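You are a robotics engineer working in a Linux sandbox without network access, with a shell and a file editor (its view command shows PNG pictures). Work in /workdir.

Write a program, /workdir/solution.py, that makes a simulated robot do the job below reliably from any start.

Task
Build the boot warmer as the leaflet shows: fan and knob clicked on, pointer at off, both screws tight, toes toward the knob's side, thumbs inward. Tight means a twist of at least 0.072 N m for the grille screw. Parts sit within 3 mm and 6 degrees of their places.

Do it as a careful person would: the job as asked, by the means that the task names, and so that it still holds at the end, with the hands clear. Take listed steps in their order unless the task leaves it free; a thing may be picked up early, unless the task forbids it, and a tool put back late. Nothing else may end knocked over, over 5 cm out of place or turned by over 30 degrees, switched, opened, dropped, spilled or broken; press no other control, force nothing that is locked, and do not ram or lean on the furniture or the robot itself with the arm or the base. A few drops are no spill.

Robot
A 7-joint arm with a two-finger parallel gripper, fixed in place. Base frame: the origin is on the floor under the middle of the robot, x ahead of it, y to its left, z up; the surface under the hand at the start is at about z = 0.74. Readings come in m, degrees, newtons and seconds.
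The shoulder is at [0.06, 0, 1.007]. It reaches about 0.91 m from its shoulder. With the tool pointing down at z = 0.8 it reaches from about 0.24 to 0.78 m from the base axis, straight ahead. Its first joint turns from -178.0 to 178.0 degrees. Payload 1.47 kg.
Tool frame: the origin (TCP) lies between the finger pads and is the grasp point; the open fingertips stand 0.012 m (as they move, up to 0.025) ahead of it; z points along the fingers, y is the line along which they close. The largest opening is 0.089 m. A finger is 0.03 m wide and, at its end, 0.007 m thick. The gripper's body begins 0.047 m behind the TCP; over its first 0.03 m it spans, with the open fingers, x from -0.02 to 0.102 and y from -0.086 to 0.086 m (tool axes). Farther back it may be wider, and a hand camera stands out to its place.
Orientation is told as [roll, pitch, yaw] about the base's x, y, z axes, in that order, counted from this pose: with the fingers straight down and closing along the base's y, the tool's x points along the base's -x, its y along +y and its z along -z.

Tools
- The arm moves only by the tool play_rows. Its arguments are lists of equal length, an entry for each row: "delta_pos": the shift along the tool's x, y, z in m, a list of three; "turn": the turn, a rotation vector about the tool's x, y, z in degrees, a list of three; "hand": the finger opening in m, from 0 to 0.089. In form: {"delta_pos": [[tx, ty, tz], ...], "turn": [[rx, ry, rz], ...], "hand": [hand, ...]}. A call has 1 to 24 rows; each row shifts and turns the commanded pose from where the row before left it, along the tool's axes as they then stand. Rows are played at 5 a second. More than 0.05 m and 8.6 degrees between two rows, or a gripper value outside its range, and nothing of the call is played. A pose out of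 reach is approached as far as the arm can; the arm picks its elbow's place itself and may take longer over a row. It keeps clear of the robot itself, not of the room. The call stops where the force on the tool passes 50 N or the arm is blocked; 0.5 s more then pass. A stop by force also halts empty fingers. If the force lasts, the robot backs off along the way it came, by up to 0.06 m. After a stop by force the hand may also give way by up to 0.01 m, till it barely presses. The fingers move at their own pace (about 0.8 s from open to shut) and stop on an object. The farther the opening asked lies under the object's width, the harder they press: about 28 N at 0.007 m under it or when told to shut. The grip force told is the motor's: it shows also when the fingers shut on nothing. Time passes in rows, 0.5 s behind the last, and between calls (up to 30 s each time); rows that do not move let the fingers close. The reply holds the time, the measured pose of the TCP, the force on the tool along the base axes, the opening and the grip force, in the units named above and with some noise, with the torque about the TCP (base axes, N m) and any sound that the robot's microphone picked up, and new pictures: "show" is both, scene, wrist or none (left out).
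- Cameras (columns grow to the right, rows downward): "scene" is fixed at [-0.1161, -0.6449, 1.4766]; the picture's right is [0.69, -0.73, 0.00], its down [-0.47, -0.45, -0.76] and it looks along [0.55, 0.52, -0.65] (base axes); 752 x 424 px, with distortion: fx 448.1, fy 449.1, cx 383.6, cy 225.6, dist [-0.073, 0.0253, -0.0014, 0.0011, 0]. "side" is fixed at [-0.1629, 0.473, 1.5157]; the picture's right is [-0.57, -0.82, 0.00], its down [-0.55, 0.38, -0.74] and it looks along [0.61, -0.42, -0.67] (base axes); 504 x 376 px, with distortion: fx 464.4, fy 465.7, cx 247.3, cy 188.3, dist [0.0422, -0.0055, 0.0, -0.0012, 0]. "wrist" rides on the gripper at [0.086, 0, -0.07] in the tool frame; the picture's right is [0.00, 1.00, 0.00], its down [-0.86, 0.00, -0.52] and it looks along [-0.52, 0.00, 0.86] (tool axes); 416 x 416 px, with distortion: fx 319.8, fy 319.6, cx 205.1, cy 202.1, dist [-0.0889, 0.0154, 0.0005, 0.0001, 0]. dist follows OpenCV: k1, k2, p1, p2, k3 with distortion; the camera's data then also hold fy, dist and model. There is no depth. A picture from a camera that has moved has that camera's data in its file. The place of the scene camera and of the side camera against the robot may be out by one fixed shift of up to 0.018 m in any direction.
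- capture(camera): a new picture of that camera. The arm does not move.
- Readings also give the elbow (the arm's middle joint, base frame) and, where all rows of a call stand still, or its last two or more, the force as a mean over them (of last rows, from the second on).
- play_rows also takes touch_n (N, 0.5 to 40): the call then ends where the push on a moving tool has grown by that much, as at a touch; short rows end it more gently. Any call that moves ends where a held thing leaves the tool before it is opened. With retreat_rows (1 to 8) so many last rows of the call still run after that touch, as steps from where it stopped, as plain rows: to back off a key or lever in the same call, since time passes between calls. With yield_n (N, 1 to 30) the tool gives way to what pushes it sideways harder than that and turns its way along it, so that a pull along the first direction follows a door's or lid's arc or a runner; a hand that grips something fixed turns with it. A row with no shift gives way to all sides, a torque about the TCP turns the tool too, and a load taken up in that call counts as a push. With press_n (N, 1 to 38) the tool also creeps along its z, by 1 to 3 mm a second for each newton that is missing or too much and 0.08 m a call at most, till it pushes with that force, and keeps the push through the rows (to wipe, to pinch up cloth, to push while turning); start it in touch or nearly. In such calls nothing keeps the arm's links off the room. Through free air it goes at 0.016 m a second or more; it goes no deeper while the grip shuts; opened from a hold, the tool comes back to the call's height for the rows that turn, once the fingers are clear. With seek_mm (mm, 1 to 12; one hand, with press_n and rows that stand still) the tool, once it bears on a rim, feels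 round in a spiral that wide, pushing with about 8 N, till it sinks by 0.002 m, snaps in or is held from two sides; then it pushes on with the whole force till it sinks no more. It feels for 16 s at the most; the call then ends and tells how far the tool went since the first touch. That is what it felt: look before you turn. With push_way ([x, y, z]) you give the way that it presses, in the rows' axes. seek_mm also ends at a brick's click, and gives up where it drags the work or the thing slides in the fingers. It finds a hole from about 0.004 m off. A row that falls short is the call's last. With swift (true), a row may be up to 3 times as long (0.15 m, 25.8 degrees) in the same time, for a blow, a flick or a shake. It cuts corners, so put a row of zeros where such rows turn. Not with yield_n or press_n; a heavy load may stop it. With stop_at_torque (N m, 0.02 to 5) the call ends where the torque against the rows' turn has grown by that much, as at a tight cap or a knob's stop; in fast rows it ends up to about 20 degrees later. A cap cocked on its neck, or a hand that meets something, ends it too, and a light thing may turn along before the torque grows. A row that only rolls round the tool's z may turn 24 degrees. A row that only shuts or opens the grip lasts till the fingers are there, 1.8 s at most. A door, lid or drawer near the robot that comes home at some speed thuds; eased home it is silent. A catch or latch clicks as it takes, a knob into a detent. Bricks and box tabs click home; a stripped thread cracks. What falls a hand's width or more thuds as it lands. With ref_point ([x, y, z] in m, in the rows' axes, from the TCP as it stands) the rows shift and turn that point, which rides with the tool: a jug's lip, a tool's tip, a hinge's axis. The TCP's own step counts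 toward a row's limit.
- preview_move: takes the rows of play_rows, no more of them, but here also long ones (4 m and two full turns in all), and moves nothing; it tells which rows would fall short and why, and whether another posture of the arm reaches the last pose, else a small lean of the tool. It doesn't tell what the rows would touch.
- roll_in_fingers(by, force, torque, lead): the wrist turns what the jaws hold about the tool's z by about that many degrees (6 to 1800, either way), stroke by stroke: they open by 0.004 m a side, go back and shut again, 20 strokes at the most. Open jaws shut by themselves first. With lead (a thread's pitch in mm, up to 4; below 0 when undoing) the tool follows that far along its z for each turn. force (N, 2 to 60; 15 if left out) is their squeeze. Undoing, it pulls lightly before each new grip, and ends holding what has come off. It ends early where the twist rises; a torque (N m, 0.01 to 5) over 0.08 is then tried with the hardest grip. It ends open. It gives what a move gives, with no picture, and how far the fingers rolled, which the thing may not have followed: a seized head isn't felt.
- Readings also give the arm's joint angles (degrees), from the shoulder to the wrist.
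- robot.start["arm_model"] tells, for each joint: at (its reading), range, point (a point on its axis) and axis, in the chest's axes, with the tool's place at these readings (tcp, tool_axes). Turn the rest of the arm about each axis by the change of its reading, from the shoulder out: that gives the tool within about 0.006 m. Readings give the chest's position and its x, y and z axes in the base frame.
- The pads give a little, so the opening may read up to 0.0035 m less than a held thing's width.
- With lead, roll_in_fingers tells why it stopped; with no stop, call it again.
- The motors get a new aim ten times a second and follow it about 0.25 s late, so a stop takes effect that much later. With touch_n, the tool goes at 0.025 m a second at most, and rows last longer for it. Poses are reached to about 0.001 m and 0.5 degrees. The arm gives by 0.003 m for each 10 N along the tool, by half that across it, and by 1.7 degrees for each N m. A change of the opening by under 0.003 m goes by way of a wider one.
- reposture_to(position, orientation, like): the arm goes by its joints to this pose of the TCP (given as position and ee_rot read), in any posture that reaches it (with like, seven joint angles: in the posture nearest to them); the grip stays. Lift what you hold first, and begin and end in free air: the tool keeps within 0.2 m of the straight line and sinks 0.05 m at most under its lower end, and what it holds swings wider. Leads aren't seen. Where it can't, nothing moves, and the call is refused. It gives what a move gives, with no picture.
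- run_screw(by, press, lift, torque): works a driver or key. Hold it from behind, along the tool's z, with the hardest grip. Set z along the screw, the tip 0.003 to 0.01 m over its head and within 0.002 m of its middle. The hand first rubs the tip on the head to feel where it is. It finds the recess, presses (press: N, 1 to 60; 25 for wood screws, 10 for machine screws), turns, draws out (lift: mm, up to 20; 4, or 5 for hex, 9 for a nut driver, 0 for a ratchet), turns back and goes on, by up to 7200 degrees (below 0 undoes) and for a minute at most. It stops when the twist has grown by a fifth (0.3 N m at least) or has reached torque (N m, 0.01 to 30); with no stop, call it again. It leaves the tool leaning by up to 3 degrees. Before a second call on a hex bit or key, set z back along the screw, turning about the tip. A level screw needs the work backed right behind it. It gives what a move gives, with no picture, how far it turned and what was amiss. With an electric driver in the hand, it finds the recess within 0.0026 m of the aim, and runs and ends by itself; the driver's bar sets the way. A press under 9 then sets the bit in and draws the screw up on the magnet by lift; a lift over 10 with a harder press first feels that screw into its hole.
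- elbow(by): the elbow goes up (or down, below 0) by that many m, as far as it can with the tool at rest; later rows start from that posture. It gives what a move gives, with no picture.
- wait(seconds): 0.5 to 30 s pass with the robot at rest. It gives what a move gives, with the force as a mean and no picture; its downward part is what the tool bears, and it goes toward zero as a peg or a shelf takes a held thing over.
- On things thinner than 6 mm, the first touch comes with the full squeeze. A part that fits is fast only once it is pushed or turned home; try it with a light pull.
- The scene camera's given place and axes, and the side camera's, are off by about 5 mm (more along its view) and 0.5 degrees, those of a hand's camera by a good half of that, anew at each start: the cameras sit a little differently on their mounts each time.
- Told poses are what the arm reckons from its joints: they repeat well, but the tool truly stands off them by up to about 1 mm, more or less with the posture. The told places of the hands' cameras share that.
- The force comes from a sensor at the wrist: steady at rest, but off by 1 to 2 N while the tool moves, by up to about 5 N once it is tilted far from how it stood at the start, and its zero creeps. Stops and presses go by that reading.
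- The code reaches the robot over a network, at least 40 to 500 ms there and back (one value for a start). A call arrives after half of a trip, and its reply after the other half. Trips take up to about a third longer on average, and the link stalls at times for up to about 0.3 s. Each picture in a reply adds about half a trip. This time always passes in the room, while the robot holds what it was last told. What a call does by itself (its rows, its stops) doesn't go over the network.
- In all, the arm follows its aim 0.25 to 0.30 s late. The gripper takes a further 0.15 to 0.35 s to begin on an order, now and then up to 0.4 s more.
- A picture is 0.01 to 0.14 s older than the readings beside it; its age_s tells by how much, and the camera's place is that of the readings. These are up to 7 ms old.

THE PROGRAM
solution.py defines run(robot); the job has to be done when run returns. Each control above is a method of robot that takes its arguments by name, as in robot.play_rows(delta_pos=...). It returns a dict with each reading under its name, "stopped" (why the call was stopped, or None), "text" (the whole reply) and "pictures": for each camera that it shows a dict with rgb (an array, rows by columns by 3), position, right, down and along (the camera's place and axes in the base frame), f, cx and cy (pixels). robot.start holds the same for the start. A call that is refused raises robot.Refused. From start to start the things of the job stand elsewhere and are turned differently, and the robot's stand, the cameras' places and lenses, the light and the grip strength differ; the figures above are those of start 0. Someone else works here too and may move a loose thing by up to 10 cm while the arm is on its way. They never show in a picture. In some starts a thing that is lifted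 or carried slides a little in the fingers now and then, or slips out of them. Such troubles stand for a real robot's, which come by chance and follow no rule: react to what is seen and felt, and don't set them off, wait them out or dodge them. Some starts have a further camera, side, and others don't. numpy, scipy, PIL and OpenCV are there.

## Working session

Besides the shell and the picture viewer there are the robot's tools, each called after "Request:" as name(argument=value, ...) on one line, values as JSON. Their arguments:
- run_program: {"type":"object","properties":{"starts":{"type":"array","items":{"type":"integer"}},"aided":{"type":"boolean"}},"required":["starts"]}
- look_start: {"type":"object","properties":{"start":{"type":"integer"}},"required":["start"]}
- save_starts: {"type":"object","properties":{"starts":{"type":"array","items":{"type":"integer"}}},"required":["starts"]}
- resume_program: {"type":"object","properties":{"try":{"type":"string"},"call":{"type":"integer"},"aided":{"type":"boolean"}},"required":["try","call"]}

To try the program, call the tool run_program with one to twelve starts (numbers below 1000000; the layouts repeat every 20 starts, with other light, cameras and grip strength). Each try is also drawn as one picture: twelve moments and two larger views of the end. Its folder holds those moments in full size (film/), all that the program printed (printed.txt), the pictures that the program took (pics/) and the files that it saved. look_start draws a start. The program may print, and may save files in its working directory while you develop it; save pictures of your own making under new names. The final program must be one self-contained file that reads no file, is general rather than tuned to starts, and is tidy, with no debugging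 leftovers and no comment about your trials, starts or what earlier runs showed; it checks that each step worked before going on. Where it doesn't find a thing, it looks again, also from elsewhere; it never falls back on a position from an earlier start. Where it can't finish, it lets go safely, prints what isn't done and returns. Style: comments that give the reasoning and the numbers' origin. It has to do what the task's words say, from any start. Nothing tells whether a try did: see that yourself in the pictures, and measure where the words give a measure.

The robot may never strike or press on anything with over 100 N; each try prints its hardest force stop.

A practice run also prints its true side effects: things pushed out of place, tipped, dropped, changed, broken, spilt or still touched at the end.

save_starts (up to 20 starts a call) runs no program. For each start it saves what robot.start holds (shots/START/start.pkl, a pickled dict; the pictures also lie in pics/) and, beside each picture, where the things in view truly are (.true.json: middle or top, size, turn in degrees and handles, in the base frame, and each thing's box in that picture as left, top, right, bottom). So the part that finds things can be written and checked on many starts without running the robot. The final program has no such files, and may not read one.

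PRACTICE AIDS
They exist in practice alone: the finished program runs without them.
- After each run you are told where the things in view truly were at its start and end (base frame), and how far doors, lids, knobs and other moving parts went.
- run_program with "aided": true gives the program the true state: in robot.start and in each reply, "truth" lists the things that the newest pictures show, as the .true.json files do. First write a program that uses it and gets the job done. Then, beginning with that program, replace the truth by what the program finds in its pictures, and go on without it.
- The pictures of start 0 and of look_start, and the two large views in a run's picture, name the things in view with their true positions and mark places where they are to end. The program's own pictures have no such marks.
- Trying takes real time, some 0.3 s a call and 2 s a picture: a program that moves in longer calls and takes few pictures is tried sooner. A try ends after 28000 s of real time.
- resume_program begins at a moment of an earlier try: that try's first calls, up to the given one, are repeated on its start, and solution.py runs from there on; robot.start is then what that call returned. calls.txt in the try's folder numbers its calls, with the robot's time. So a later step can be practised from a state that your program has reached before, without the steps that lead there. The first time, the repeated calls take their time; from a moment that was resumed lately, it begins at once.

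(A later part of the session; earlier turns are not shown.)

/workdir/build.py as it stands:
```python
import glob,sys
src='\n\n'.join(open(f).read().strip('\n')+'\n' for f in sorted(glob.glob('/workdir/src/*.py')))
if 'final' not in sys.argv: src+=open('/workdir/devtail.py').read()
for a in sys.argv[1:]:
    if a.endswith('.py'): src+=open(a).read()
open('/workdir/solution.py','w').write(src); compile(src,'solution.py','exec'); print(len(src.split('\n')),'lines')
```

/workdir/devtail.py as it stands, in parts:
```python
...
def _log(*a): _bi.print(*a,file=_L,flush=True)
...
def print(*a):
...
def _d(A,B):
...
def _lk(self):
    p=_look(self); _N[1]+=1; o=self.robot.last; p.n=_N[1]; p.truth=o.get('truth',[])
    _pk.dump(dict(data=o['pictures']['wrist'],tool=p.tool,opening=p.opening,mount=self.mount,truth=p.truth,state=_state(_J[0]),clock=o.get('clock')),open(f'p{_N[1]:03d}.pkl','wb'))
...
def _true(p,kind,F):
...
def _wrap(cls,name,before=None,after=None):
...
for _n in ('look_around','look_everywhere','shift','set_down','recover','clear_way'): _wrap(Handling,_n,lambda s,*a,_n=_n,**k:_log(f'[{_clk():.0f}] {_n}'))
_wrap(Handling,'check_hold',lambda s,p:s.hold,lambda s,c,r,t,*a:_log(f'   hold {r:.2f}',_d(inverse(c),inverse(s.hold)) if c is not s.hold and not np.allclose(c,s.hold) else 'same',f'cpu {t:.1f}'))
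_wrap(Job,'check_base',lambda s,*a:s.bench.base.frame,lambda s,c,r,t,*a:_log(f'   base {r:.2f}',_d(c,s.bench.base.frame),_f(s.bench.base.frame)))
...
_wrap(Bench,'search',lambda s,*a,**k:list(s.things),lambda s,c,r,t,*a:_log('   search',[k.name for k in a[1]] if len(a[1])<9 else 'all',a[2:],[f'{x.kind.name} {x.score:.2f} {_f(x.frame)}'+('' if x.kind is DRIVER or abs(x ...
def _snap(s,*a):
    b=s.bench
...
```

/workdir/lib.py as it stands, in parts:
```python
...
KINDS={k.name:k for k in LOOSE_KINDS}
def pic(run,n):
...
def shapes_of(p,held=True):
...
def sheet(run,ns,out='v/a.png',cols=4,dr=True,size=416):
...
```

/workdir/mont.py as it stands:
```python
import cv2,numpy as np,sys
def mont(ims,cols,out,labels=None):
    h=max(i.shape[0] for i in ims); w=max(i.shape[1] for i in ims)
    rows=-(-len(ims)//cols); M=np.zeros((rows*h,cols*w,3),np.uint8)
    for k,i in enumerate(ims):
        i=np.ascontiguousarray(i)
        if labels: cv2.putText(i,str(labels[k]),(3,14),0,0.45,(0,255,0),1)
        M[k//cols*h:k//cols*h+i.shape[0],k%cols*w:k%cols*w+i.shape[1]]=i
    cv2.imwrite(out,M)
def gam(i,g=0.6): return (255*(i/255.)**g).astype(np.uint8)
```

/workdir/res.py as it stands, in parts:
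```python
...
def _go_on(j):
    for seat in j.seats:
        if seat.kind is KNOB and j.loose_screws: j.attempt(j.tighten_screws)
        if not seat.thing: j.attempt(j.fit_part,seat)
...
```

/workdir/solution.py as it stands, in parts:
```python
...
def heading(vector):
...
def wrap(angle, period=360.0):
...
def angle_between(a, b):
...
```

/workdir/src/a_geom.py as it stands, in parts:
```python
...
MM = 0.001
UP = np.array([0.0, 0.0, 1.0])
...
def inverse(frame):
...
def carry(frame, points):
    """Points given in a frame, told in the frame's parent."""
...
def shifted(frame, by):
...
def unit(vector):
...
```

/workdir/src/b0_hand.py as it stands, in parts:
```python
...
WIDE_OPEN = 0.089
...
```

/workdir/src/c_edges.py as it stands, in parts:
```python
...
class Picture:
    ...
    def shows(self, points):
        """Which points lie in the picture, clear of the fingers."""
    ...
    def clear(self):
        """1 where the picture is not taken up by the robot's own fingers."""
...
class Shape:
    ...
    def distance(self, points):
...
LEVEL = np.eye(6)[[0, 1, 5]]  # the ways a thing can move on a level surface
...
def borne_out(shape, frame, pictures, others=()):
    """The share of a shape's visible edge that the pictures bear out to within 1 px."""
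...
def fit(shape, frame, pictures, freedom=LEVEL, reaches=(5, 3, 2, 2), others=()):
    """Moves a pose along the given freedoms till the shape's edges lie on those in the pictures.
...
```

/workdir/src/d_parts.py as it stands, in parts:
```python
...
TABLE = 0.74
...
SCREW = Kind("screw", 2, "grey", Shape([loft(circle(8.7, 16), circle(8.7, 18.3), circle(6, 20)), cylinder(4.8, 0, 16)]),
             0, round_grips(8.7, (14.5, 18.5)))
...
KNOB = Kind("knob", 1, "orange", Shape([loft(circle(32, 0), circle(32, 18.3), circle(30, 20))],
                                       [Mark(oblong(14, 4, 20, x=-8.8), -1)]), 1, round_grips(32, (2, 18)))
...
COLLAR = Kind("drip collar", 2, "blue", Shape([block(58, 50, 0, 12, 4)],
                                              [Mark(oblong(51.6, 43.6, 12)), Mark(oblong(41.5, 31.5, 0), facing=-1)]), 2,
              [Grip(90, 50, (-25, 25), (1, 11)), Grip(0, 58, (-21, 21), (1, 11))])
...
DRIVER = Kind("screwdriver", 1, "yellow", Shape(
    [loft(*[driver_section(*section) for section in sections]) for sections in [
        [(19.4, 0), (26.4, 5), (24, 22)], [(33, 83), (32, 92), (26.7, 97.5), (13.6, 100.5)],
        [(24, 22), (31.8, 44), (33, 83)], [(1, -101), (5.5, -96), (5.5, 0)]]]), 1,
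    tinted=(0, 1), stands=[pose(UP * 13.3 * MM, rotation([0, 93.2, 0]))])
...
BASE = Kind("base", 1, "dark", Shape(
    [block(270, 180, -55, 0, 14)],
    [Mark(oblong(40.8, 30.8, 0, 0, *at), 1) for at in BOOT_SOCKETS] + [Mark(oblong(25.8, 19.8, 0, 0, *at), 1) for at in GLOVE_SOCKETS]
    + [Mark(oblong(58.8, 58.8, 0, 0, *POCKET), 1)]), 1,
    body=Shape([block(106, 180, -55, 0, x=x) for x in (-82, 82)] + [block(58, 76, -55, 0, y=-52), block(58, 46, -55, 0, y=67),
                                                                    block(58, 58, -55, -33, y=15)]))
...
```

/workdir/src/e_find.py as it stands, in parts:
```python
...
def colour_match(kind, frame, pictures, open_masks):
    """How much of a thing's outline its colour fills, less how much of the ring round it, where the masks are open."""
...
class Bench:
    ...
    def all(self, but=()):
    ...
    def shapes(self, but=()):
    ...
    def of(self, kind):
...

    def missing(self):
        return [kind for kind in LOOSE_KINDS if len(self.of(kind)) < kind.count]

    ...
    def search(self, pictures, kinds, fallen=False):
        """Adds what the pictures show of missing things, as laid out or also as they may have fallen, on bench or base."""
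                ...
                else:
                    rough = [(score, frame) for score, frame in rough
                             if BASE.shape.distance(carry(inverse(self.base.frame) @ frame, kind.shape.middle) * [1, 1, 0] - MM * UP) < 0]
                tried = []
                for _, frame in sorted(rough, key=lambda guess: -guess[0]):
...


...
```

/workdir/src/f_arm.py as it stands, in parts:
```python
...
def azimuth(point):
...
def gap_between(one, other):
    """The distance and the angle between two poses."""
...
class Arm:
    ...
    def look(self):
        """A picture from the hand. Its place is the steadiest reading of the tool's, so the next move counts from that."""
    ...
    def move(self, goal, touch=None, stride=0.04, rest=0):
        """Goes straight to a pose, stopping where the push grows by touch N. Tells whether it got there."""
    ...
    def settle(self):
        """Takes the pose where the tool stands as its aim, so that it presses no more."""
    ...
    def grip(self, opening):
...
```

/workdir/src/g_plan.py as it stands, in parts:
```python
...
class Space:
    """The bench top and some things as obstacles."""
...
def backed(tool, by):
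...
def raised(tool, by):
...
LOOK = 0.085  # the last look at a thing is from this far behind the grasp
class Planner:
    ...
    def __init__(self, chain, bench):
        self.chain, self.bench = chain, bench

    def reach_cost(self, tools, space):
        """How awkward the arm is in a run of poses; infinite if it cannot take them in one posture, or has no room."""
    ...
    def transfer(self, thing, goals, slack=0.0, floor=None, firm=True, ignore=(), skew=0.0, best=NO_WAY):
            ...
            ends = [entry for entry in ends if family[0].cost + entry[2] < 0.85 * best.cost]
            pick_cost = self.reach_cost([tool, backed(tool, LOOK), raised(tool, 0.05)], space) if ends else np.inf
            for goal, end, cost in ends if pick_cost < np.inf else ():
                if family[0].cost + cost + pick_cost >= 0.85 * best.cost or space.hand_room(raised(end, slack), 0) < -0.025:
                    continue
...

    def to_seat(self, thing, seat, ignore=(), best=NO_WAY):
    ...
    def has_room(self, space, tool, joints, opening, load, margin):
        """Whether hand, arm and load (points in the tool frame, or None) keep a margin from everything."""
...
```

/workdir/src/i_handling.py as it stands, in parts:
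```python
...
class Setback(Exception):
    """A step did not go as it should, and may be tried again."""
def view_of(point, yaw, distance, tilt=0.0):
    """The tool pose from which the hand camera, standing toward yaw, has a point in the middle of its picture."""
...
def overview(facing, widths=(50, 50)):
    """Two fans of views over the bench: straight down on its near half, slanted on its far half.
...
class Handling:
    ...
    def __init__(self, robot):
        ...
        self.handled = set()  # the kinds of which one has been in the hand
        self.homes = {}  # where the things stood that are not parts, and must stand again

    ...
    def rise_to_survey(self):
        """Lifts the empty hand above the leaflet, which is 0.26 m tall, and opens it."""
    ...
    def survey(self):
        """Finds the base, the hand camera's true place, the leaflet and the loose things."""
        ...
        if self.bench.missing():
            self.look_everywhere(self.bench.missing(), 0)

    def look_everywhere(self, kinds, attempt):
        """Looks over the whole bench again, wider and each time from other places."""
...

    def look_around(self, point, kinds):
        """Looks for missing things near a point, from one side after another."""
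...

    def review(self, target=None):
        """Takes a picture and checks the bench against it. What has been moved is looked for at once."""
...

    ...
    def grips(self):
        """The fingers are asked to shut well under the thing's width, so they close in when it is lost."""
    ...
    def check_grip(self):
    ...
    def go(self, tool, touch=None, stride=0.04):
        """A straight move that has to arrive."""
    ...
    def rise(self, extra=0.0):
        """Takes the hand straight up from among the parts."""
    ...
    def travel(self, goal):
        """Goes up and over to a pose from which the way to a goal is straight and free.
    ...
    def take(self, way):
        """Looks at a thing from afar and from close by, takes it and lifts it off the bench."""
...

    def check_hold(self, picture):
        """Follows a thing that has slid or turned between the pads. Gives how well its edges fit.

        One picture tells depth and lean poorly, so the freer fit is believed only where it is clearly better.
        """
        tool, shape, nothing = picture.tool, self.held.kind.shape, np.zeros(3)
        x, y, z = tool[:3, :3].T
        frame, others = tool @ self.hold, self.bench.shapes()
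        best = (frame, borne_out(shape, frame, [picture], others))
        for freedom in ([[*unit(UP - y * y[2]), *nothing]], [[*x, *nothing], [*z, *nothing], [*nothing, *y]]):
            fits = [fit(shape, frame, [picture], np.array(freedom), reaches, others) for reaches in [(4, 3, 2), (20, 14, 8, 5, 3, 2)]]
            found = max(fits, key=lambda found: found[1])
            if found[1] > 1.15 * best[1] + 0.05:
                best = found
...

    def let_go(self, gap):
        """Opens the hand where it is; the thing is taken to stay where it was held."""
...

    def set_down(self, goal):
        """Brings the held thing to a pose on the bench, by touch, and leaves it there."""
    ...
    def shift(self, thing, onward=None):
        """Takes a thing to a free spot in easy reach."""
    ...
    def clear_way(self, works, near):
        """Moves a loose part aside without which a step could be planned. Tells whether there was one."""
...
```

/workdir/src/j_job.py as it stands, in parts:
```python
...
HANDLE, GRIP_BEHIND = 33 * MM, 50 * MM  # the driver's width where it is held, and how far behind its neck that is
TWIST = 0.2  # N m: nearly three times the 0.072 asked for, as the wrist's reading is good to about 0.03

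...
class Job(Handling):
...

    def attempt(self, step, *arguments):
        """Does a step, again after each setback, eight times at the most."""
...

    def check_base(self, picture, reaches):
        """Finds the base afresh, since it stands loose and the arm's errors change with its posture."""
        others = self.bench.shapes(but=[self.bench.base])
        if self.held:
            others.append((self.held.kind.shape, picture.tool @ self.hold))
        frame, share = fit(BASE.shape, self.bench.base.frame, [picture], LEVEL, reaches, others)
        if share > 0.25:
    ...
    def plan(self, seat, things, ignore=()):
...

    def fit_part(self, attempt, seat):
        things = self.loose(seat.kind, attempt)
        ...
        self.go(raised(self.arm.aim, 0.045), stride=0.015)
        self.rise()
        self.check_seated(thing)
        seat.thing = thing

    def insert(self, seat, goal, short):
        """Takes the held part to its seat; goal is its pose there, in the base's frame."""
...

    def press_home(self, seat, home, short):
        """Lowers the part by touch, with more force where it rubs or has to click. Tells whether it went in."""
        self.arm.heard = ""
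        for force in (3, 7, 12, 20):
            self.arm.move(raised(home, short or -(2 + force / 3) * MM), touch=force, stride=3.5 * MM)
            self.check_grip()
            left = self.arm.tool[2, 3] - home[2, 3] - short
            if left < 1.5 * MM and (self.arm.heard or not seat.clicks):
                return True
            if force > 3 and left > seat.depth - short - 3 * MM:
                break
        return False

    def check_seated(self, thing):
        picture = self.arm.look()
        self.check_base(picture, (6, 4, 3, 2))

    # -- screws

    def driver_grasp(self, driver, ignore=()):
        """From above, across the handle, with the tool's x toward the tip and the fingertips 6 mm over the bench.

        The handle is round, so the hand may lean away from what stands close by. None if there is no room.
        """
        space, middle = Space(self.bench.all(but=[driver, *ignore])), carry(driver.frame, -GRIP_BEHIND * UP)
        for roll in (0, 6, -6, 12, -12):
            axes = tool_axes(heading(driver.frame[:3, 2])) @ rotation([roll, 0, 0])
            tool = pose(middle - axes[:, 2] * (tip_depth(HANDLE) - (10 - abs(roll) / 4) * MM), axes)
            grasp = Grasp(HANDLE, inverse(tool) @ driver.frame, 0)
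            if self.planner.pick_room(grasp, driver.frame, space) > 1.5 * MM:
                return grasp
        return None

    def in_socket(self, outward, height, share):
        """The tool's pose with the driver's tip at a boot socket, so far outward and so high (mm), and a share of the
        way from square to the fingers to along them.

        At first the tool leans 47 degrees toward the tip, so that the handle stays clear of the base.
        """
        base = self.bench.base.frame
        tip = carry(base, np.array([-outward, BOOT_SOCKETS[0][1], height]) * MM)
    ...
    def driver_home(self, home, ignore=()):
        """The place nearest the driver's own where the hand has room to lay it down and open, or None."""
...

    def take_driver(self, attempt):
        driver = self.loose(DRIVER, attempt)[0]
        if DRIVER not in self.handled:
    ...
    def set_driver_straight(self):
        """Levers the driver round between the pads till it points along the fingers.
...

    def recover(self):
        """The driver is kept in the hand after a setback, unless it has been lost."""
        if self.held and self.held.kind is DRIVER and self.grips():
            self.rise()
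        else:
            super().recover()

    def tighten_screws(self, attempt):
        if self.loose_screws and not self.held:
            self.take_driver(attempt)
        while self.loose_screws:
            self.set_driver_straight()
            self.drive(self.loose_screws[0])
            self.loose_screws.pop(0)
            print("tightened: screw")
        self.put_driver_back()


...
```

```bash
cd /workdir && cat > t1.py <<'E'
from lib import *
sheet('032_start3',[25,33,41,49,79,87,103,119,135,151,167,175],cols=4,dr=True,size=340)
E
python3 t1.py; cat > t3.py <<'E'
from lib import *
import re
for run in sys.argv[1:]:
    for m in re.finditer(r'p(\d+) true-seat (.*)',open(f'runs/{run}/log.txt').read()):
        p=pic(run,int(m[1])); s=p.state; n,F,_=s['things'][-1]; k=KINDS[n]
        S=shapes_of(p); others=S[:-1]
        b,sh=fit(BASE.shape,s['base'],[p],LEVEL,(6,4,3,2),S[1:]); D=b@inverse(s['base']); F=D@F; others=[(a,D@f) for a,f in others]
        ss=np.arange(-4,30.1,1)
        oth=[(BASE.body,others[0][1])]+others[1:]
        r=np.array([borne_out(k.shape,raised(F,x*MM),[p],oth) for x in ss])
        c=np.array([colour_match(k,raised(F,x*MM),[p],[p.clear]) for x in ss])
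        print(f"{run[4:]} p{m[1]} {n[:10]:10s} vis {p.shows(carry(F,k.shape.skin)).mean():.2f} edge {ss[r.argmax()]:4.0f} {r.max():.2f} ({r[np.abs(ss)<2.1].max():.2f}/{r[ss>3].max():.2f}) col {ss[c.argmax()]:4.0f} {c.max():.2f} ({c[np.abs(ss)<2.1].max():.2f}/{c[ss>3].max():.2f})",m[2][:40])
E
python3 t3.py 032_start3 032_start1 032_start2 032_start5
```

```text
start3 p25 fan wheel  vis 1.00 edge    0 0.83 (0.83/0.21) col    0 0.27 (0.27/0.24) ([0.3, 0.2, 0.0], 0, 0)
start3 p33 filter pad vis 1.00 edge   -1 0.89 (0.89/0.26) col    3 0.95 (0.95/0.94) ([0.1, -0.4, 0.0], 0, 0)
start3 p41 grille     vis 0.96 edge    0 0.95 (0.95/0.35) col    1 0.43 (0.43/0.31) ([0.2, -0.3, -0.5], 0, 0)
start3 p49 screw      vis 1.00 edge   -3 0.79 (0.67/0.48) col   11 0.07 (-0.03/0.07) ([0.1, 0.4, -0.3], 0, 0)
start3 p58 screw      vis 1.00 edge    0 0.71 (0.71/0.50) col    1 0.29 (0.29/0.19) ([0.4, 0.4, -0.3], 0, 0)
start3 p79 knob       vis 1.00 edge   -1 0.65 (0.65/0.27) col   -1 0.51 (0.51/0.35) None
start3 p87 scent pod  vis 1.00 edge    0 0.95 (0.95/0.75) col   17 0.24 (0.10/0.24) ([-0.3, 0.6, 0.0], 0, 0)
start3 p95 scent pod  vis 1.00 edge   -1 0.98 (0.98/0.78) col   15 0.25 (0.15/0.25) ([0.9, -0.6, 0.0], 0, 0)
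start3 p103 boot tube  vis 1.00 edge    0 0.75 (0.75/0.52) col    2 -0.34 (-0.34/-0.36) ([-0.0, 0.6, -0.0], 0, 0)
start3 p111 boot tube  vis 0.97 edge    0 0.70 (0.70/0.41) col    0 0.74 (0.74/0.67) ([-0.1, 0.3, -0.0], 0, 0)
start3 p119 drip colla vis 1.00 edge   -2 1.00 (1.00/0.52) col    1 0.60 (0.60/0.57) ([-0.4, 0.8, 0.0], 0, 0)
start3 p127 drip colla vis 1.00 edge   -4 1.00 (1.00/0.40) col    3 0.24 (0.23/0.24) ([0.1, -0.3, 0.0], 0, 0)
start3 p135 boot nozzl vis 1.00 edge   -1 0.72 (0.72/0.38) col   -3 0.81 (0.80/0.65) ([1.0, 0.7, 0.0], 0, 0)
start3 p143 boot nozzl vis 0.12 edge    3 0.63 (0.55/0.54) col    3 0.47 (0.45/0.47) ([-1.3, 0.5, 0.0], 0, 0)
start3 p151 glove tube vis 1.00 edge   -1 0.80 (0.80/0.59) col   11 0.74 (0.66/0.74) ([-0.3, 0.4, -0.5], 0, 0)
start3 p159 glove tube vis 1.00 edge    0 0.72 (0.72/0.35) col   15 0.66 (0.62/0.66) ([0.8, -0.3, -0.5], 0, 0)
start3 p167 glove nozz vis 1.00 edge   -1 0.79 (0.79/0.55) col   -1 0.88 (0.88/0.72) ([-0.7, 2.1, -0.0], 0, 0)
start3 p175 glove nozz vis 1.00 edge    5 0.38 (0.37/0.38) col   12 0.77 (0.75/0.77) ([-0.1, -1.9, -0.0], 0, 0)
start1 p25 fan wheel  vis 1.00 edge    0 0.88 (0.88/0.19) col    0 0.26 (0.26/0.25) ([0.2, -0.4, 0.0], 0, 0)
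start1 p33 filter pad vis 1.00 edge    0 0.85 (0.85/0.23) col    6 0.92 (0.89/0.92) ([0.3, 0.7, 0.0], 0, 0)
start1 p41 grille     vis 0.96 edge   -2 0.80 (0.80/0.40) col   -1 0.61 (0.61/0.43) ([1.2, -0.4, -0.5], 0, 0)
start1 p49 screw      vis 1.00 edge    0 0.55 (0.55/0.45) col    8 0.14 (0.08/0.14) ([0.1, -0.1, -0.3], 0, 0)
start1 p57 screw      vis 1.00 edge    1 0.97 (0.97/0.54) col    0 0.32 (0.32/0.18) None
start1 p76 knob       vis 1.00 edge    0 0.73 (0.73/0.24) col   -1 0.88 (0.88/0.71) None
start1 p84 scent pod  vis 1.00 edge   -2 1.00 (1.00/0.80) col   15 0.25 (0.19/0.25) ([1.1, -0.0, 0.0], -1, 0)
start1 p92 scent pod  vis 1.00 edge    0 0.54 (0.54/0.33) col   14 0.30 (0.20/0.30) ([-0.1, -1.4, 0.0], 0, 0)
start1 p104 boot tube  vis 1.00 edge   -1 0.71 (0.71/0.64) col    1 0.49 (0.49/0.42) ([0.2, -0.1, -0.0], 0, 0)
start2 p25 fan wheel  vis 1.00 edge    0 0.77 (0.77/0.15) col    1 0.19 (0.19/0.17) ([0.7, -0.4, 0.0], 0, 0)
start2 p33 filter pad vis 1.00 edge   -1 0.95 (0.95/0.26) col    2 0.88 (0.88/0.83) ([1.9, -1.9, 0.0], 0, 0)
start2 p46 grille     vis 0.98 edge    2 0.57 (0.57/0.31) col    2 0.47 (0.47/0.38) ([-1.3, -0.2, -0.5], 0, 0)
start2 p54 screw      vis 1.00 edge   -4 0.73 (0.53/0.65) col   10 0.11 (-0.03/0.11) ([0.2, 0.3, -0.3], 0, 0)
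start2 p62 screw      vis 1.00 edge   -3 0.62 (0.51/0.56) col    1 0.33 (0.33/0.21) None
start5 p25 fan wheel  vis 1.00 edge    1 0.75 (0.75/0.16) col    1 0.27 (0.27/0.24) ([0.1, 0.2, 0.0], 0, 0)
start5 p33 filter pad vis 1.00 edge   -1 0.98 (0.98/0.23) col    3 0.93 (0.92/0.89) ([1.0, 0.3, 0.0], 0, 0)
start5 p41 grille     vis 0.97 edge   -2 0.66 (0.66/0.45) col   -1 0.46 (0.46/0.27) ([1.2, 0.5, -0.5], 0, 0)
start5 p49 screw      vis 1.00 edge    2 0.48 (0.48/0.45) col    3 0.07 (0.05/0.06) ([0.4, 0.5, -0.3], 0, 0)
start5 p60 screw      vis 1.00 edge    1 0.51 (0.51/0.32) col    0 0.29 (0.29/0.27) None
```

View /workdir/v/a.png

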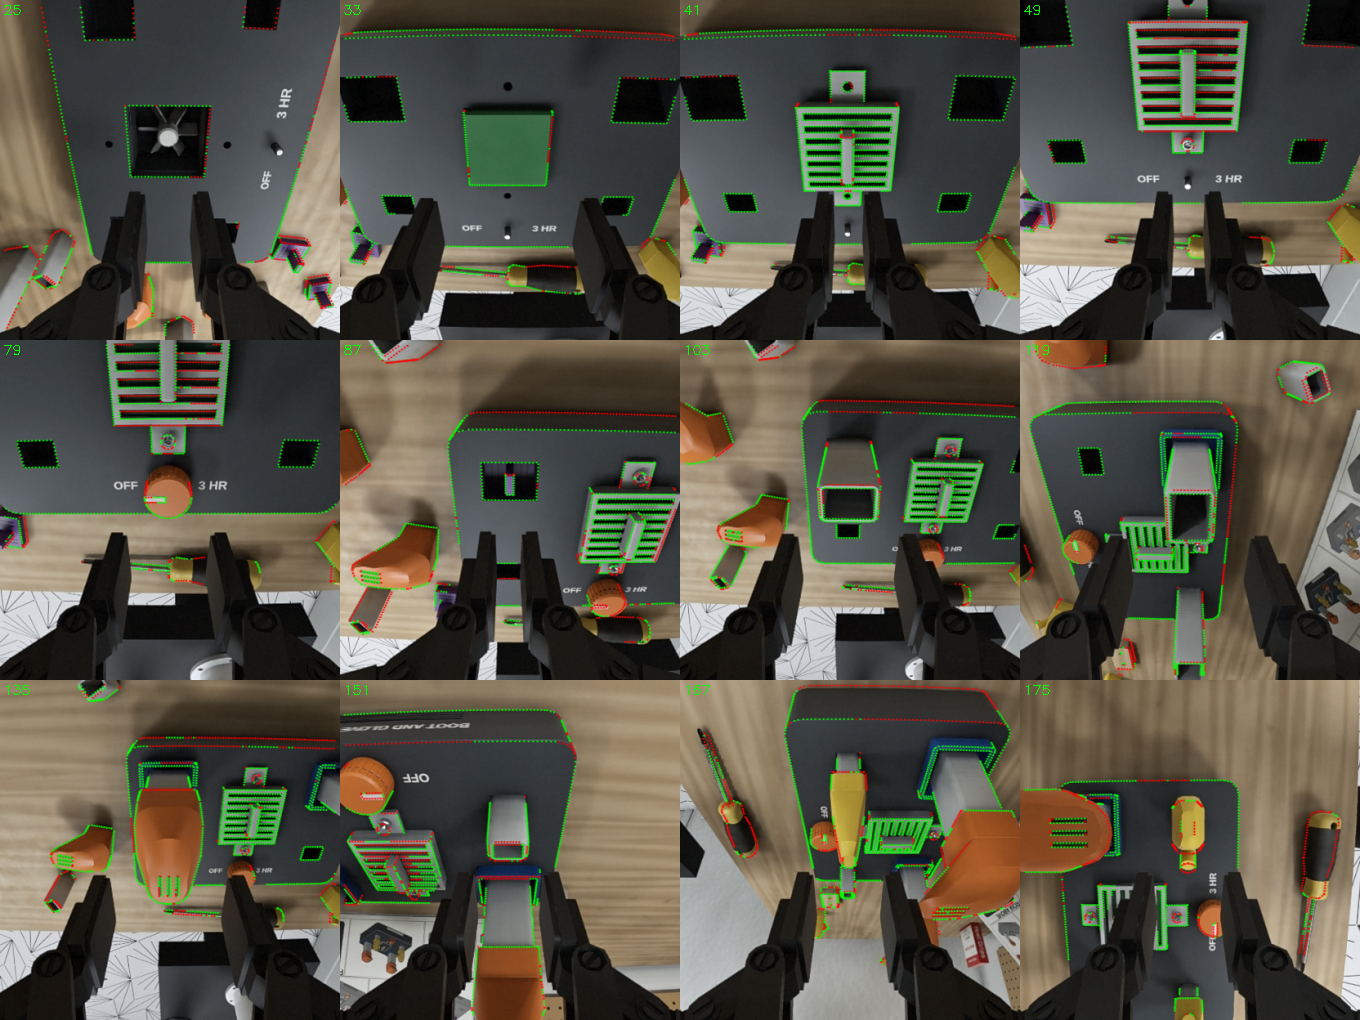

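```bash
cd /workdir && grep -h "heard" runs/032_start*/log.txt | sed 's/.*heard/heard/' | sort | uniq -c | sort -rn | head; grep -h "   base " runs/032_start*/log.txt | awk '{print $2}' | sort -n | awk '{a[NR]=$1} END{print NR, a[1],a[2],a[3],a[5],a[int(NR*.1)],a[int(NR*.5)],a[NR]}'; grep -h "run_" runs/032_start*/log.txt runs/033*/log.txt | cut -c1-400 | head -30
```

```text
      4 heard: snap', "stopped in row 7: the force on the tool changed by as much as was asked; the commanded pose now lies on the row's line, as far along as the tool got"]
      2 heard: snap', "stopped in row 6: the force on the tool changed by as much as was asked; the commanded pose now lies on the row's line, as far along as the tool got"]
132 0.31 0.41 0.43 0.49 0.58 0.80 1.00
      #227 run_  t342 p[0.4829, -0.0509, 0.9853] [0.3, 0.6, 33.7] F[0.4, -0.7, -1.4] Tz0.0 op31.6/26.2 q7 139 ['turned: 483.0']
      #228 run_  t392 p[0.482, -0.0506, 0.9822] [0.2, 0.8, 49.8] F[0.4, -0.9, -1.3] Tz0.01 op31.6/26.1 q7 123 ['turned: 1001.0']
      #229 run_  t436 p[0.4839, -0.0506, 0.9763] [0.2, 1.6, 154.3] F[0.8, -0.7, 0.2] Tz0.01 op31.6/25.9 q7 20 ['turned: 623.0', 'stopped: the twist has grown']
      #230 run_  t443 p[0.4847, -0.0506, 0.9763] [0.4, 1.3, 144.4] F[0.6, -0.9, 0.1] Tz0.02 op31.6/26.0 q7 30 ['turned: 4.0', 'stopped: the twist has grown']
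      #249 run_  t518 p[0.5712, -0.0511, 0.9834] [-0.3, 0.8, -123.8] F[-0.7, -0.4, 4.3] Tz0.0 op31.6/25.8 q7 -63 ['turned: 0.0', 'stopped: the bit has found no recess']
      #268 run_  t596 p[0.5709, -0.0501, 0.9823] [0.5, 0.1, 39.7] F[0.9, -0.7, -0.8] Tz0.0 op31.6/25.7 q7 133 ['turned: 908.0']
      #269 run_  t644 p[0.5707, -0.051, 0.9812] [0.4, 0.3, 55.6] F[0.7, -0.7, -0.9] Tz0.02 op31.6/25.9 q7 117 ['turned: 820.0']
      #270 run_  t666 p[0.5722, -0.0495, 0.9754] [0.2, 0.6, 69.6] F[0.5, -0.5, 0.5] Tz0.01 op31.6/25.8 q7 104 ['turned: 349.0', 'stopped: the twist has grown']
      #271 run_  t680 p[0.5733, -0.0498, 0.9753] [0.2, 0.3, -124.7] F[0.8, -0.9, 0.0] Tz0.02 op31.6/26.1 q7 -61 ['turned: 4.0', 'stopped: the twist has grown']
      #246 run_  t362 p[0.4102, 0.3543, 0.9803] [-0.1, 3.2, 90.5] F[0.1, 0.8, -1.5] Tz-0.02 op31.7/26.4 q7 138 ['turned: 51.0', 'stopped: the bit has found no recess']
      #228 run_  t377 p[0.4813, 0.099, 0.9816] [-0.3, 0.0, 65.2] F[-0.2, 0.0, -1.1] Tz0.0 op31.6/25.2 q7 127 ['turned: 616.0', 'stopped: the bit has found no recess']
      #247 run_  t458 p[0.4826, 0.0982, 0.9792] [0.4, 0.3, 46.8] F[0.3, 0.0, -1.2] Tz0.0 op31.6/25.4 q7 145 ['turned: 351.0']
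      #248 run_  t513 p[0.484, 0.0981, 0.9729] [-0.3, 0.0, 87.9] F[-0.3, 0.1, -0.3] Tz0.0 op31.6/25.6 q7 104 ['turned: 505.0', 'stopped: the bit has found no recess']
      #267 run_  t558 p[0.4836, 0.1006, 0.9707] [0.0, 0.6, 118.0] F[-1.5, -0.2, 10.0] Tz0.01 op31.6/25.6 q7 76 ['turned: 62.0', 'stopped: the twist has grown']
      #268 run_  t570 p[0.4866, 0.0999, 0.9705] [-0.4, 0.4, -71.2] F[0.2, 0.5, 0.0] Tz0.01 op32.0/25.7 q7 -96 ['turned: 4.0', 'stopped: the twist has grown']
      #287 run_  t654 p[0.571, 0.0992, 0.9747] [0.4, 0.1, 51.8] F[0.3, 0.5, -1.0] Tz0.01 op31.6/25.3 q7 138 ['turned: 481.0']
      #288 run_  t707 p[0.5715, 0.0999, 0.9725] [0.4, 0.7, 67.6] F[0.1, 0.5, -1.0] Tz0.02 op31.6/24.8 q7 123 ['turned: 971.0']
      #289 run_  t758 p[0.5698, 0.0997, 0.9709] [0.2, 0.7, 83.6] F[-0.3, 0.4, -1.1] Tz0.01 op31.6/25.3 q7 107 ['turned: 970.0']
      #290 run_  t770 p[0.5703, 0.1, 0.9661] [-0.2, 0.8, 87.3] F[-0.1, 0.6, 0.3] Tz0.02 op31.6/24.7 q7 104 ['turned: 225.0', 'stopped: the twist has grown']
      #291 run_  t786 p[0.5727, 0.1002, 0.9661] [0.2, 0.2, -102.0] F[-0.2, 0.4, 0.0] Tz0.0 op31.6/24.8 q7 -66 ['turned: 4.0', 'stopped: the twist has grown']
```

```bash
cd /workdir && python3 - <<'E'
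import re
def sub(f,a,b,cnt=1):
    s=open(f).read(); assert s.count(a)>=1,(f,a[:60]); open(f,'w').write(s.replace(a,b,cnt))
def between(f,a,b,new):
    s=open(f).read(); i=s.index(a); j=s.index(b,i) if b else len(s); open(f,'w').write(s[:i]+new+s[j:])
H='src/i_handling.py'; J='src/j_job.py'; G='src/g_plan.py'
between(H,'    def look_around(self','    def review(self','''    def side_views(self, point, distances, slants):
        """Pictures of a point from one side after another. The fingers lean by the first of the slants that can be had."""
        self.rise()
        self.arm.grip(WIDE_OPEN)
        for turn in (0, 100, -100):
            space = Space(self.bench.all())
            views = [view_of(point, azimuth(point) + turn * share, distance, tilt) for distance in distances
                     for share, tilt in [(1, slant) for slant in slants] + [(0.6, 31), (0.3, 45), (0.1, 60)]]
            view = next((view for view in views if self.planner.reach_cost([view], space) < np.inf
                         and self.planner.has_room(space, view, None, WIDE_OPEN, None, 0.02)), None)
            if view is not None:
                self.travel(view)
                self.go(view)
                yield self.arm.look()

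    def look_around(self, point, kinds):
        """Looks for missing things near a point, and if they are not there, everywhere."""
        pictures = []
        for picture in self.side_views(np.r_[point[:2], TABLE], (0.34, 0.42), (15, 0)):
            pictures.append(picture)
            kinds = kinds + [thing.kind for thing in self.bench.review(picture)]
            for fallen in (False, True) if len(pictures) > 1 else ():
                self.bench.search(pictures, [kind for kind in self.bench.missing() if kind in kinds], fallen)
            if not set(kinds) & set(self.bench.missing()):
                return
        self.look_everywhere(kinds)

''')
between(H,'    def look_everywhere(self','    def side_views','''    def look_everywhere(self, kinds):
        """Looks over the whole bench again, wider and each time from other places."""
        self.rise_to_survey()
        pictures = self.views(overview(azimuth(self.bench.base.frame[:3, 3]) + next(self.survey_turns), (62, 70)))
        for fallen in (False, True):
            self.bench.search(pictures, [kind for kind in self.bench.missing() if kind in kinds], fallen)

''')
sub(H,'self.look_everywhere(self.bench.missing(), 0)','self.look_everywhere(self.bench.missing())')
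sub(H,'''        self.homes = {}''','''        self.survey_turns = itertools.cycle((10, -8, 3))
        self.homes = {}''')
between(H,'    def check_hold(self','    def let_go','''    def check_hold(self, picture):
        """Follows a thing that has slid between the pads: down by its weight, or up where it was pushed.

        The edges of a thing that has not moved may fit a little better elsewhere, so it takes a quarter more to believe it.
        """
        tool, others = picture.tool, self.bench.shapes()
        up, slides = unit(UP - tool[:3, 1] * tool[2, 1]), np.arange(-14, 6.1, 0.5) * MM
        frames = [shifted(tool @ self.hold, slide * up) for slide in slides]
        shares = np.array([borne_out(self.held.kind.shape, frame, [picture], others) for frame in frames])
        if shares.max() > max(1.25 * shares[np.abs(slides) < 1.1 * MM].max() + 0.05, 0.33):
            self.hold = inverse(tool) @ frames[shares.argmax()]

''')
sub(H,'''        self.rise()
        self.arm.grip(grasp.opening)
        self.travel(backed(tool(), LOOK))''','''        self.planner.tried.append(tool())
        self.rise()
        self.arm.grip(grasp.opening)
        self.travel(backed(tool(), LOOK))''')
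between(H,'    def recover(self',None,'''    def recover(self):
        """After a setback: puts back what is still held, or looks for what has fallen."""
        if self.held and self.grips():
            try:
                self.go(raised(self.arm.aim, 0.02))
                self.set_down(self.held.frame)
            except Setback as setback:
                print(f"setback: {setback}")
        if self.held:
            kind, where = self.held.kind, carry(self.arm.tool @ self.hold, self.held.kind.shape.middle)
            if self.grips():
                self.arm.move(raised(self.arm.aim, TABLE - self.arm.aim[2, 3]), touch=2)
                self.bench.things.remove(self.let_go(4 * MM))
            self.held = None
            self.look_around(where, [kind])
        self.rise()
''')
sub(G,'''        self.chain, self.bench = chain, bench
''','''        self.chain, self.bench = chain, bench
        self.tried = []  # the tool's poses in the grasps that this step has tried so far
''')
sub(G,'''if ends else np.inf
''','''if ends else np.inf
            pick_cost += 1.5 * sum(length < 0.025 and angle < 20 for length, angle in (gap_between(tool, old) for old in self.tried))
''')
between(J,'    def attempt(self','    def check_base','''    def attempt(self, step, *arguments, times=8):
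        """Does a step, and again after each setback."""
        self.planner.tried.clear()
        for attempt in range(times):
            try:
                if attempt:
                    self.recover()
                return step(*arguments)
            except (Setback, self.robot.Refused) as setback:
                print(f"setback: {setback}")
        raise Setback("too many setbacks")

    def build(self):
        self.survey()
        for seat in self.seats:
            if seat.kind is KNOB:
                self.attempt(self.tighten_screws, times=20)
            self.attempt(self.fit_part, seat)
            print(f"fitted: {seat.kind.name}")

    def loose(self, kind):
        """The loose things of a kind; if none is known, they are looked for."""
        if all(thing.fitted for thing in self.bench.of(kind)):
            self.look_everywhere([kind])
        found = [thing for thing in self.bench.of(kind) if not thing.fitted]
        if not found:
            raise Setback(f"no {kind.name} was found")
        return found

''')
between(J,'    def fit_part(self','    def insert(self','''    def fit_part(self, seat):
        if not seat.thing:
            self.bring(seat)
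        self.check_seated(seat)

    def bring(self, seat):
        things = self.loose(seat.kind)
        way = self.plan(seat, things)
        if not way.grasp:
            near = [thing.frame for thing in things] + [self.bench.base.frame @ seat.frame]
            if not self.clear_way(lambda ignore: self.plan(seat, things, ignore).grasp, near):
                thing = things[len(self.planner.tried) % len(things)]
                self.shift(thing, lambda stand_in: self.planner.to_seat(stand_in, seat, [thing]).cost)
            way = self.plan(seat, self.loose(seat.kind))
        if not way.grasp:
            raise Setback(f"no way was found to fit the {seat.kind.name}")
        goal = inverse(self.bench.base.frame) @ way.goal
        self.take(way)
        self.insert(seat, goal, way.short)
        seat.thing = self.let_go(3 * MM)
        seat.thing.frame, seat.thing.fitted = self.bench.base.frame @ goal, True
        self.go(raised(self.arm.aim, 0.045), stride=0.015)
        self.rise()

''')
between(J,'    def press_home(self','    # -- screws','''    def press_home(self, seat, home, short):
        """Lowers the part by touch, with more force where it rubs or has to click. Tells whether it went in."""
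        self.arm.heard = ""
        for force in (3, 7, 12, 20):
            self.arm.move(raised(home, short or -(2 + force / 3) * MM), touch=force, stride=3.5 * MM)
            self.check_grip()
            left = self.arm.tool[2, 3] - home[2, 3] - short
            if "snap" in self.arm.heard if seat.clicks else left < 1.5 * MM:
                return True
            if force > 3 and left > seat.depth - short - 3 * MM:
                return False
        if seat.clicks:  # the sound may have been missed: then a light pull does not lift the part
            return not self.arm.move(raised(self.arm.tool, 5 * MM), touch=20 + 4, stride=1.5 * MM)
        return left < 5 * MM  # it may hang lower in the fingers than was seen

    def sitting(self, thing):
        """How high over its place a fitted thing shows, or None if it does not show there at all.

        The first picture is from where the hand is. Where that leaves a doubt, more are taken from other sides.
        """
        heights, curves = np.arange(-2, 100 if thing.kind is COLLAR else 32) * MM, []
        for picture in itertools.chain([self.arm.look()], self.side_views(thing.middle, (0.2, 0.26, 0.34), (-10, 0, 15))):
            self.check_base(picture, (6, 4, 3, 2))
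            if picture.shows(carry(thing.frame, thing.kind.shape.skin)).mean() > 0.6:
                others = [(other.kind.body, other.frame) for other in self.bench.all(but=[thing])]
                curves.append([borne_out(thing.kind.shape, raised(thing.frame, height), [picture], others) for height in heights])
                shares = np.mean(curves, 0)
                if shares.max() > 0.45 and heights[shares.argmax()] < 2.5 * MM:
                    break
        if not curves or shares.max() < 0.3:
            return None
        return heights[shares.argmax()] if shares.max() > 1.2 * shares[heights < 2.5 * MM].max() else 0.0

    def check_seated(self, seat):
        """A part that is seen off its seat counts as loose again. One that is seen nowhere is where it was felt to go."""
        thing, height = seat.thing, self.sitting(seat.thing)
        if height is None:
            self.bench.things.remove(thing)
            self.look_around(thing.middle, [thing.kind])
            if thing.kind in self.bench.missing():
                self.bench.things.append(thing)
                print(f"the {thing.kind.name} was felt to go in, but could not be seen there")
                return
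        if height != 0:
            seat.thing, thing.fitted, thing.frame = None, False, raised(thing.frame, height or 0)
            raise Setback(f"the {thing.kind.name} did not stay in its place")

''')
sub(J,'''    def take_driver(self, attempt):
        driver = self.loose(DRIVER, attempt)[0]''','''    def take_driver(self):
        driver = self.loose(DRIVER)[0]''')
sub(J,'''    def tighten_screws(self, attempt):
        if self.loose_screws and not self.held:
            self.take_driver(attempt)''','''    def tighten_screws(self):
        if self.loose_screws and not self.held:
            self.take_driver()''')
sub(J,'''        self.put_driver_back()
''','''        if self.held:
            self.put_driver_back()
''')
E
grep -n "heard" src/*.py | head; grep -n "taken" src/*.py
```

```text
src/f_arm.py:95:        self.heard = ""
src/f_arm.py:122:            self.heard += "".join(line for line in self.reply["text"].split("\n") if line.startswith("heard"))
src/j_job.py:127:        self.arm.heard = ""
src/j_job.py:132:            if "snap" in self.arm.heard if seat.clicks else left < 1.5 * MM:
src/c_edges.py:72:        """1 where the picture is not taken up by the robot's own fingers."""
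src/d_parts.py:41:        taken, found = [-stand[2, :3] for stand in self.stands], []
src/d_parts.py:48:            if all(angle_between(twin, other) > 20 for twin in twins for other in taken):
src/d_parts.py:49:                taken.append(down)
src/d_parts.py:117:# Large things are looked for first, so that a piece of one is not taken for a small one.
src/e_find.py:261:                # One edge is easily taken for the next, and some parts look nearly the same from behind.
src/i_handling.py:33:        self.held = self.hold = self.taken = None
src/i_handling.py:205:        self.held, self.hold, self.held_opening, self.taken = thing, shifted(grasp.hold, off), self.arm.opening, tool()
src/i_handling.py:223:        """Opens the hand where it is; the thing is taken to stay where it was held."""
src/j_job.py:143:        The first picture is from where the hand is. Where that leaves a doubt, more are taken from other sides.
src/j_job.py:305:            raise Setback("the screwdriver's place is taken")
```

```bash
cd /workdir && cat > ed.py <<'E'
def sub(f,a,b,cnt=1):
    s=open(f).read(); assert s.count(a)>=1,(f,a[:60]); open(f,'w').write(s.replace(a,b,cnt))
def between(f,a,b,new):
    s=open(f).read(); i=s.index(a); j=s.index(b,i) if b else len(s); open(f,'w').write(s[:i]+new+s[j:])
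A='src/f_arm.py'; H='src/i_handling.py'; J='src/j_job.py'; G='src/g_plan.py'; F='src/e_find.py'; P='src/d_parts.py'; C='src/c_edges.py'; S='src/h_steps.py'
E
python3 - <<'E'
from ed import *
sub(J,'''        if seat.clicks:  # the sound may have been missed: then a light pull does not lift the part
            return not self.arm.move(raised(self.arm.tool, 5 * MM), touch=20 + 4, stride=1.5 * MM)
''','''        if seat.clicks:  # the sound may have been missed: then a light pull does not lift the part
            self.arm.settle()
            return left < 2.5 * MM and not self.arm.move(raised(self.arm.aim, 5 * MM), touch=4, stride=1.5 * MM)
''')
sub(H,'self.held = self.hold = self.taken = None','self.held = self.hold = None')
sub(H,'self.held, self.hold, self.held_opening, self.taken = thing, shifted(grasp.hold, off), self.arm.opening, tool()','self.held, self.hold, self.held_opening = thing, shifted(grasp.hold, off), self.arm.opening')
sub(J,'''        things = self.loose(seat.kind)
        way = self.plan(seat, things)
''','''        for thing in self.bench.strays():
            if thing.kind is not seat.kind or thing is not self.bench.strays()[-1]:
                self.shift(thing)
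        things = self.bench.strays() or self.loose(seat.kind)
        way = self.plan(seat, things)
''')
sub(F,'''    def missing(self):''','''    def over_base(self, point):
        return BASE.shape.distance(carry(inverse(self.base.frame), point) * [1, 1, 0] - MM * UP) < 0

    def strays(self):
        """The loose things that have come to lie on the base."""
        return [thing for thing in self.things if not thing.fitted and self.over_base(thing.middle)]

    def missing(self):''')
sub(F,'''                    rough = [(score, frame) for score, frame in rough
                             if BASE.shape.distance(carry(inverse(self.base.frame) @ frame, kind.shape.middle) * [1, 1, 0] - MM * UP) < 0]
''','''                    rough = [(score, frame) for score, frame in rough if self.over_base(carry(frame, kind.shape.middle))]
''')
between(J,'    def tighten_screws(self',None,'''    def tighten_screws(self):
        if self.loose_screws and not self.held:
            self.take_driver()
        while self.loose_screws:
            self.set_driver_straight()
            self.drive(self.loose_screws[0])
            screw = self.loose_screws.pop(0).thing
            screw.frame = raised(screw.frame, -THREAD)
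            print("tightened: screw")
        if self.held:
            self.put_driver_back()

    def tidy(self):
        """Checks that the driver lies where it lay, well within the 50 mm and 30 degrees allowed, or puts it there."""
        driver, home = self.loose(DRIVER)[0], self.homes[DRIVER]
        grasp = self.driver_grasp(driver)
        if grasp:
            self.arm.grip(grasp.opening)
            self.travel(backed(grasp.tool(driver.frame), LOOK))
            self.review(driver)
        if np.linalg.norm(driver.middle - carry(home, DRIVER.shape.middle)) > 0.04 or angle_between(driver.frame[:3, 2], home[:3, 2]) > 20:
            self.take_driver()
            self.set_down(shifted(home, (carry(self.driver_home(home), -GRIP_BEHIND * UP) - carry(home, -GRIP_BEHIND * UP))))
            raise Setback("the screwdriver had come to lie off its place")

    def give_up(self):
        """Leaves what is held on the bench, and tells what is not done."""
        for _ in range(3 if self.planner else 0):
            try:
                self.recover()
                if self.held:
                    self.put_driver_back()
                self.rise_to_survey()
                break
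            except (Setback, self.robot.Refused) as setback:
                print(f"setback: {setback}")
        steps = [f"fit a {seat.kind.name}" for seat in self.seats if not seat.thing] + ["tighten a screw"] * len(self.loose_screws)
        print("not done: " + (", ".join(steps) or "the last checks"))


def run(robot):
    job = Job(robot)
    try:
        job.build()
    except (Setback, robot.Refused) as setback:
        print(f"stopped: {setback}")
        job.give_up()
''')
sub(J,'''            print(f"fitted: {seat.kind.name}")
''','''            print(f"fitted: {seat.kind.name}")
        self.rise_to_survey()
''')
sub(J,'''                self.attempt(self.tighten_screws, times=20)
''','''                self.attempt(self.tighten_screws, times=20)
                self.attempt(self.tidy)
''')
sub(J,'''TWIST = 0.2''','''THREAD = 5.3 * MM  # how far a screw goes down from standing on its thread
TWIST = 0.2''')
# dev tail
s=open('devtail.py').read()
s=s.replace("""_log(f'   hold {r:.2f}',_d(""","""_log(f'   hold',_d(""")
s=s.replace("def _snap(s,*a):","""def _sit(s,c,r,t,thing):
    tt=_true(_P[0],thing.kind,thing.frame)
    _log('   sitting',thing.kind.name,r if r is None else round(r*1e3,1),f'pics {_N[1]-c} p{_N[1]} cpu {t:.1f}',tt and (np.round((np.array(tt['centre'])-thing.middle)*1e3,1).tolist(),round(wrap(tt['yaw']-heading(thing.frame[:,0]),360/(thing.kind.turns or 360))),tt['tilt']))
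_wrap(Job,'sitting',lambda s,*a:_N[1],_sit)
def _snap(s,*a,**k):""")
s=s.replace("_L=open","_P=[None]; _L=open").replace("p.truth=o.get('truth',[])","p.truth=o.get('truth',[]); _P[0]=p")
open('devtail.py','w').write(s)
s=open('res.py').read()
s=s.replace("j.attempt(j.tighten_screws)","j.attempt(j.tighten_screws,times=20); j.attempt(j.tidy)")
open('res.py','w').write(s)
open('x_log.py','w').write('''
_ti=Job.tidy
def tidy(self):
    _ti(self)
    for seat in self.seats:
        if seat.kind is SCREW: self.sitting(seat.thing)
Job.tidy=tidy
''')
E
python3 build.py x_log.py && python3 -m pyflakes solution.py 2>/dev/null | head
```

```text
2145 lines
```

```bash
cd /workdir && python3 - <<'E'
from ed import *
sub(J,"self.set_down(shifted(home, (carry(self.driver_home(home), -GRIP_BEHIND * UP) - carry(home, -GRIP_BEHIND * UP))))","self.set_down(home)")
E
python3 build.py x_log.py
```

```text
2145 lines
```

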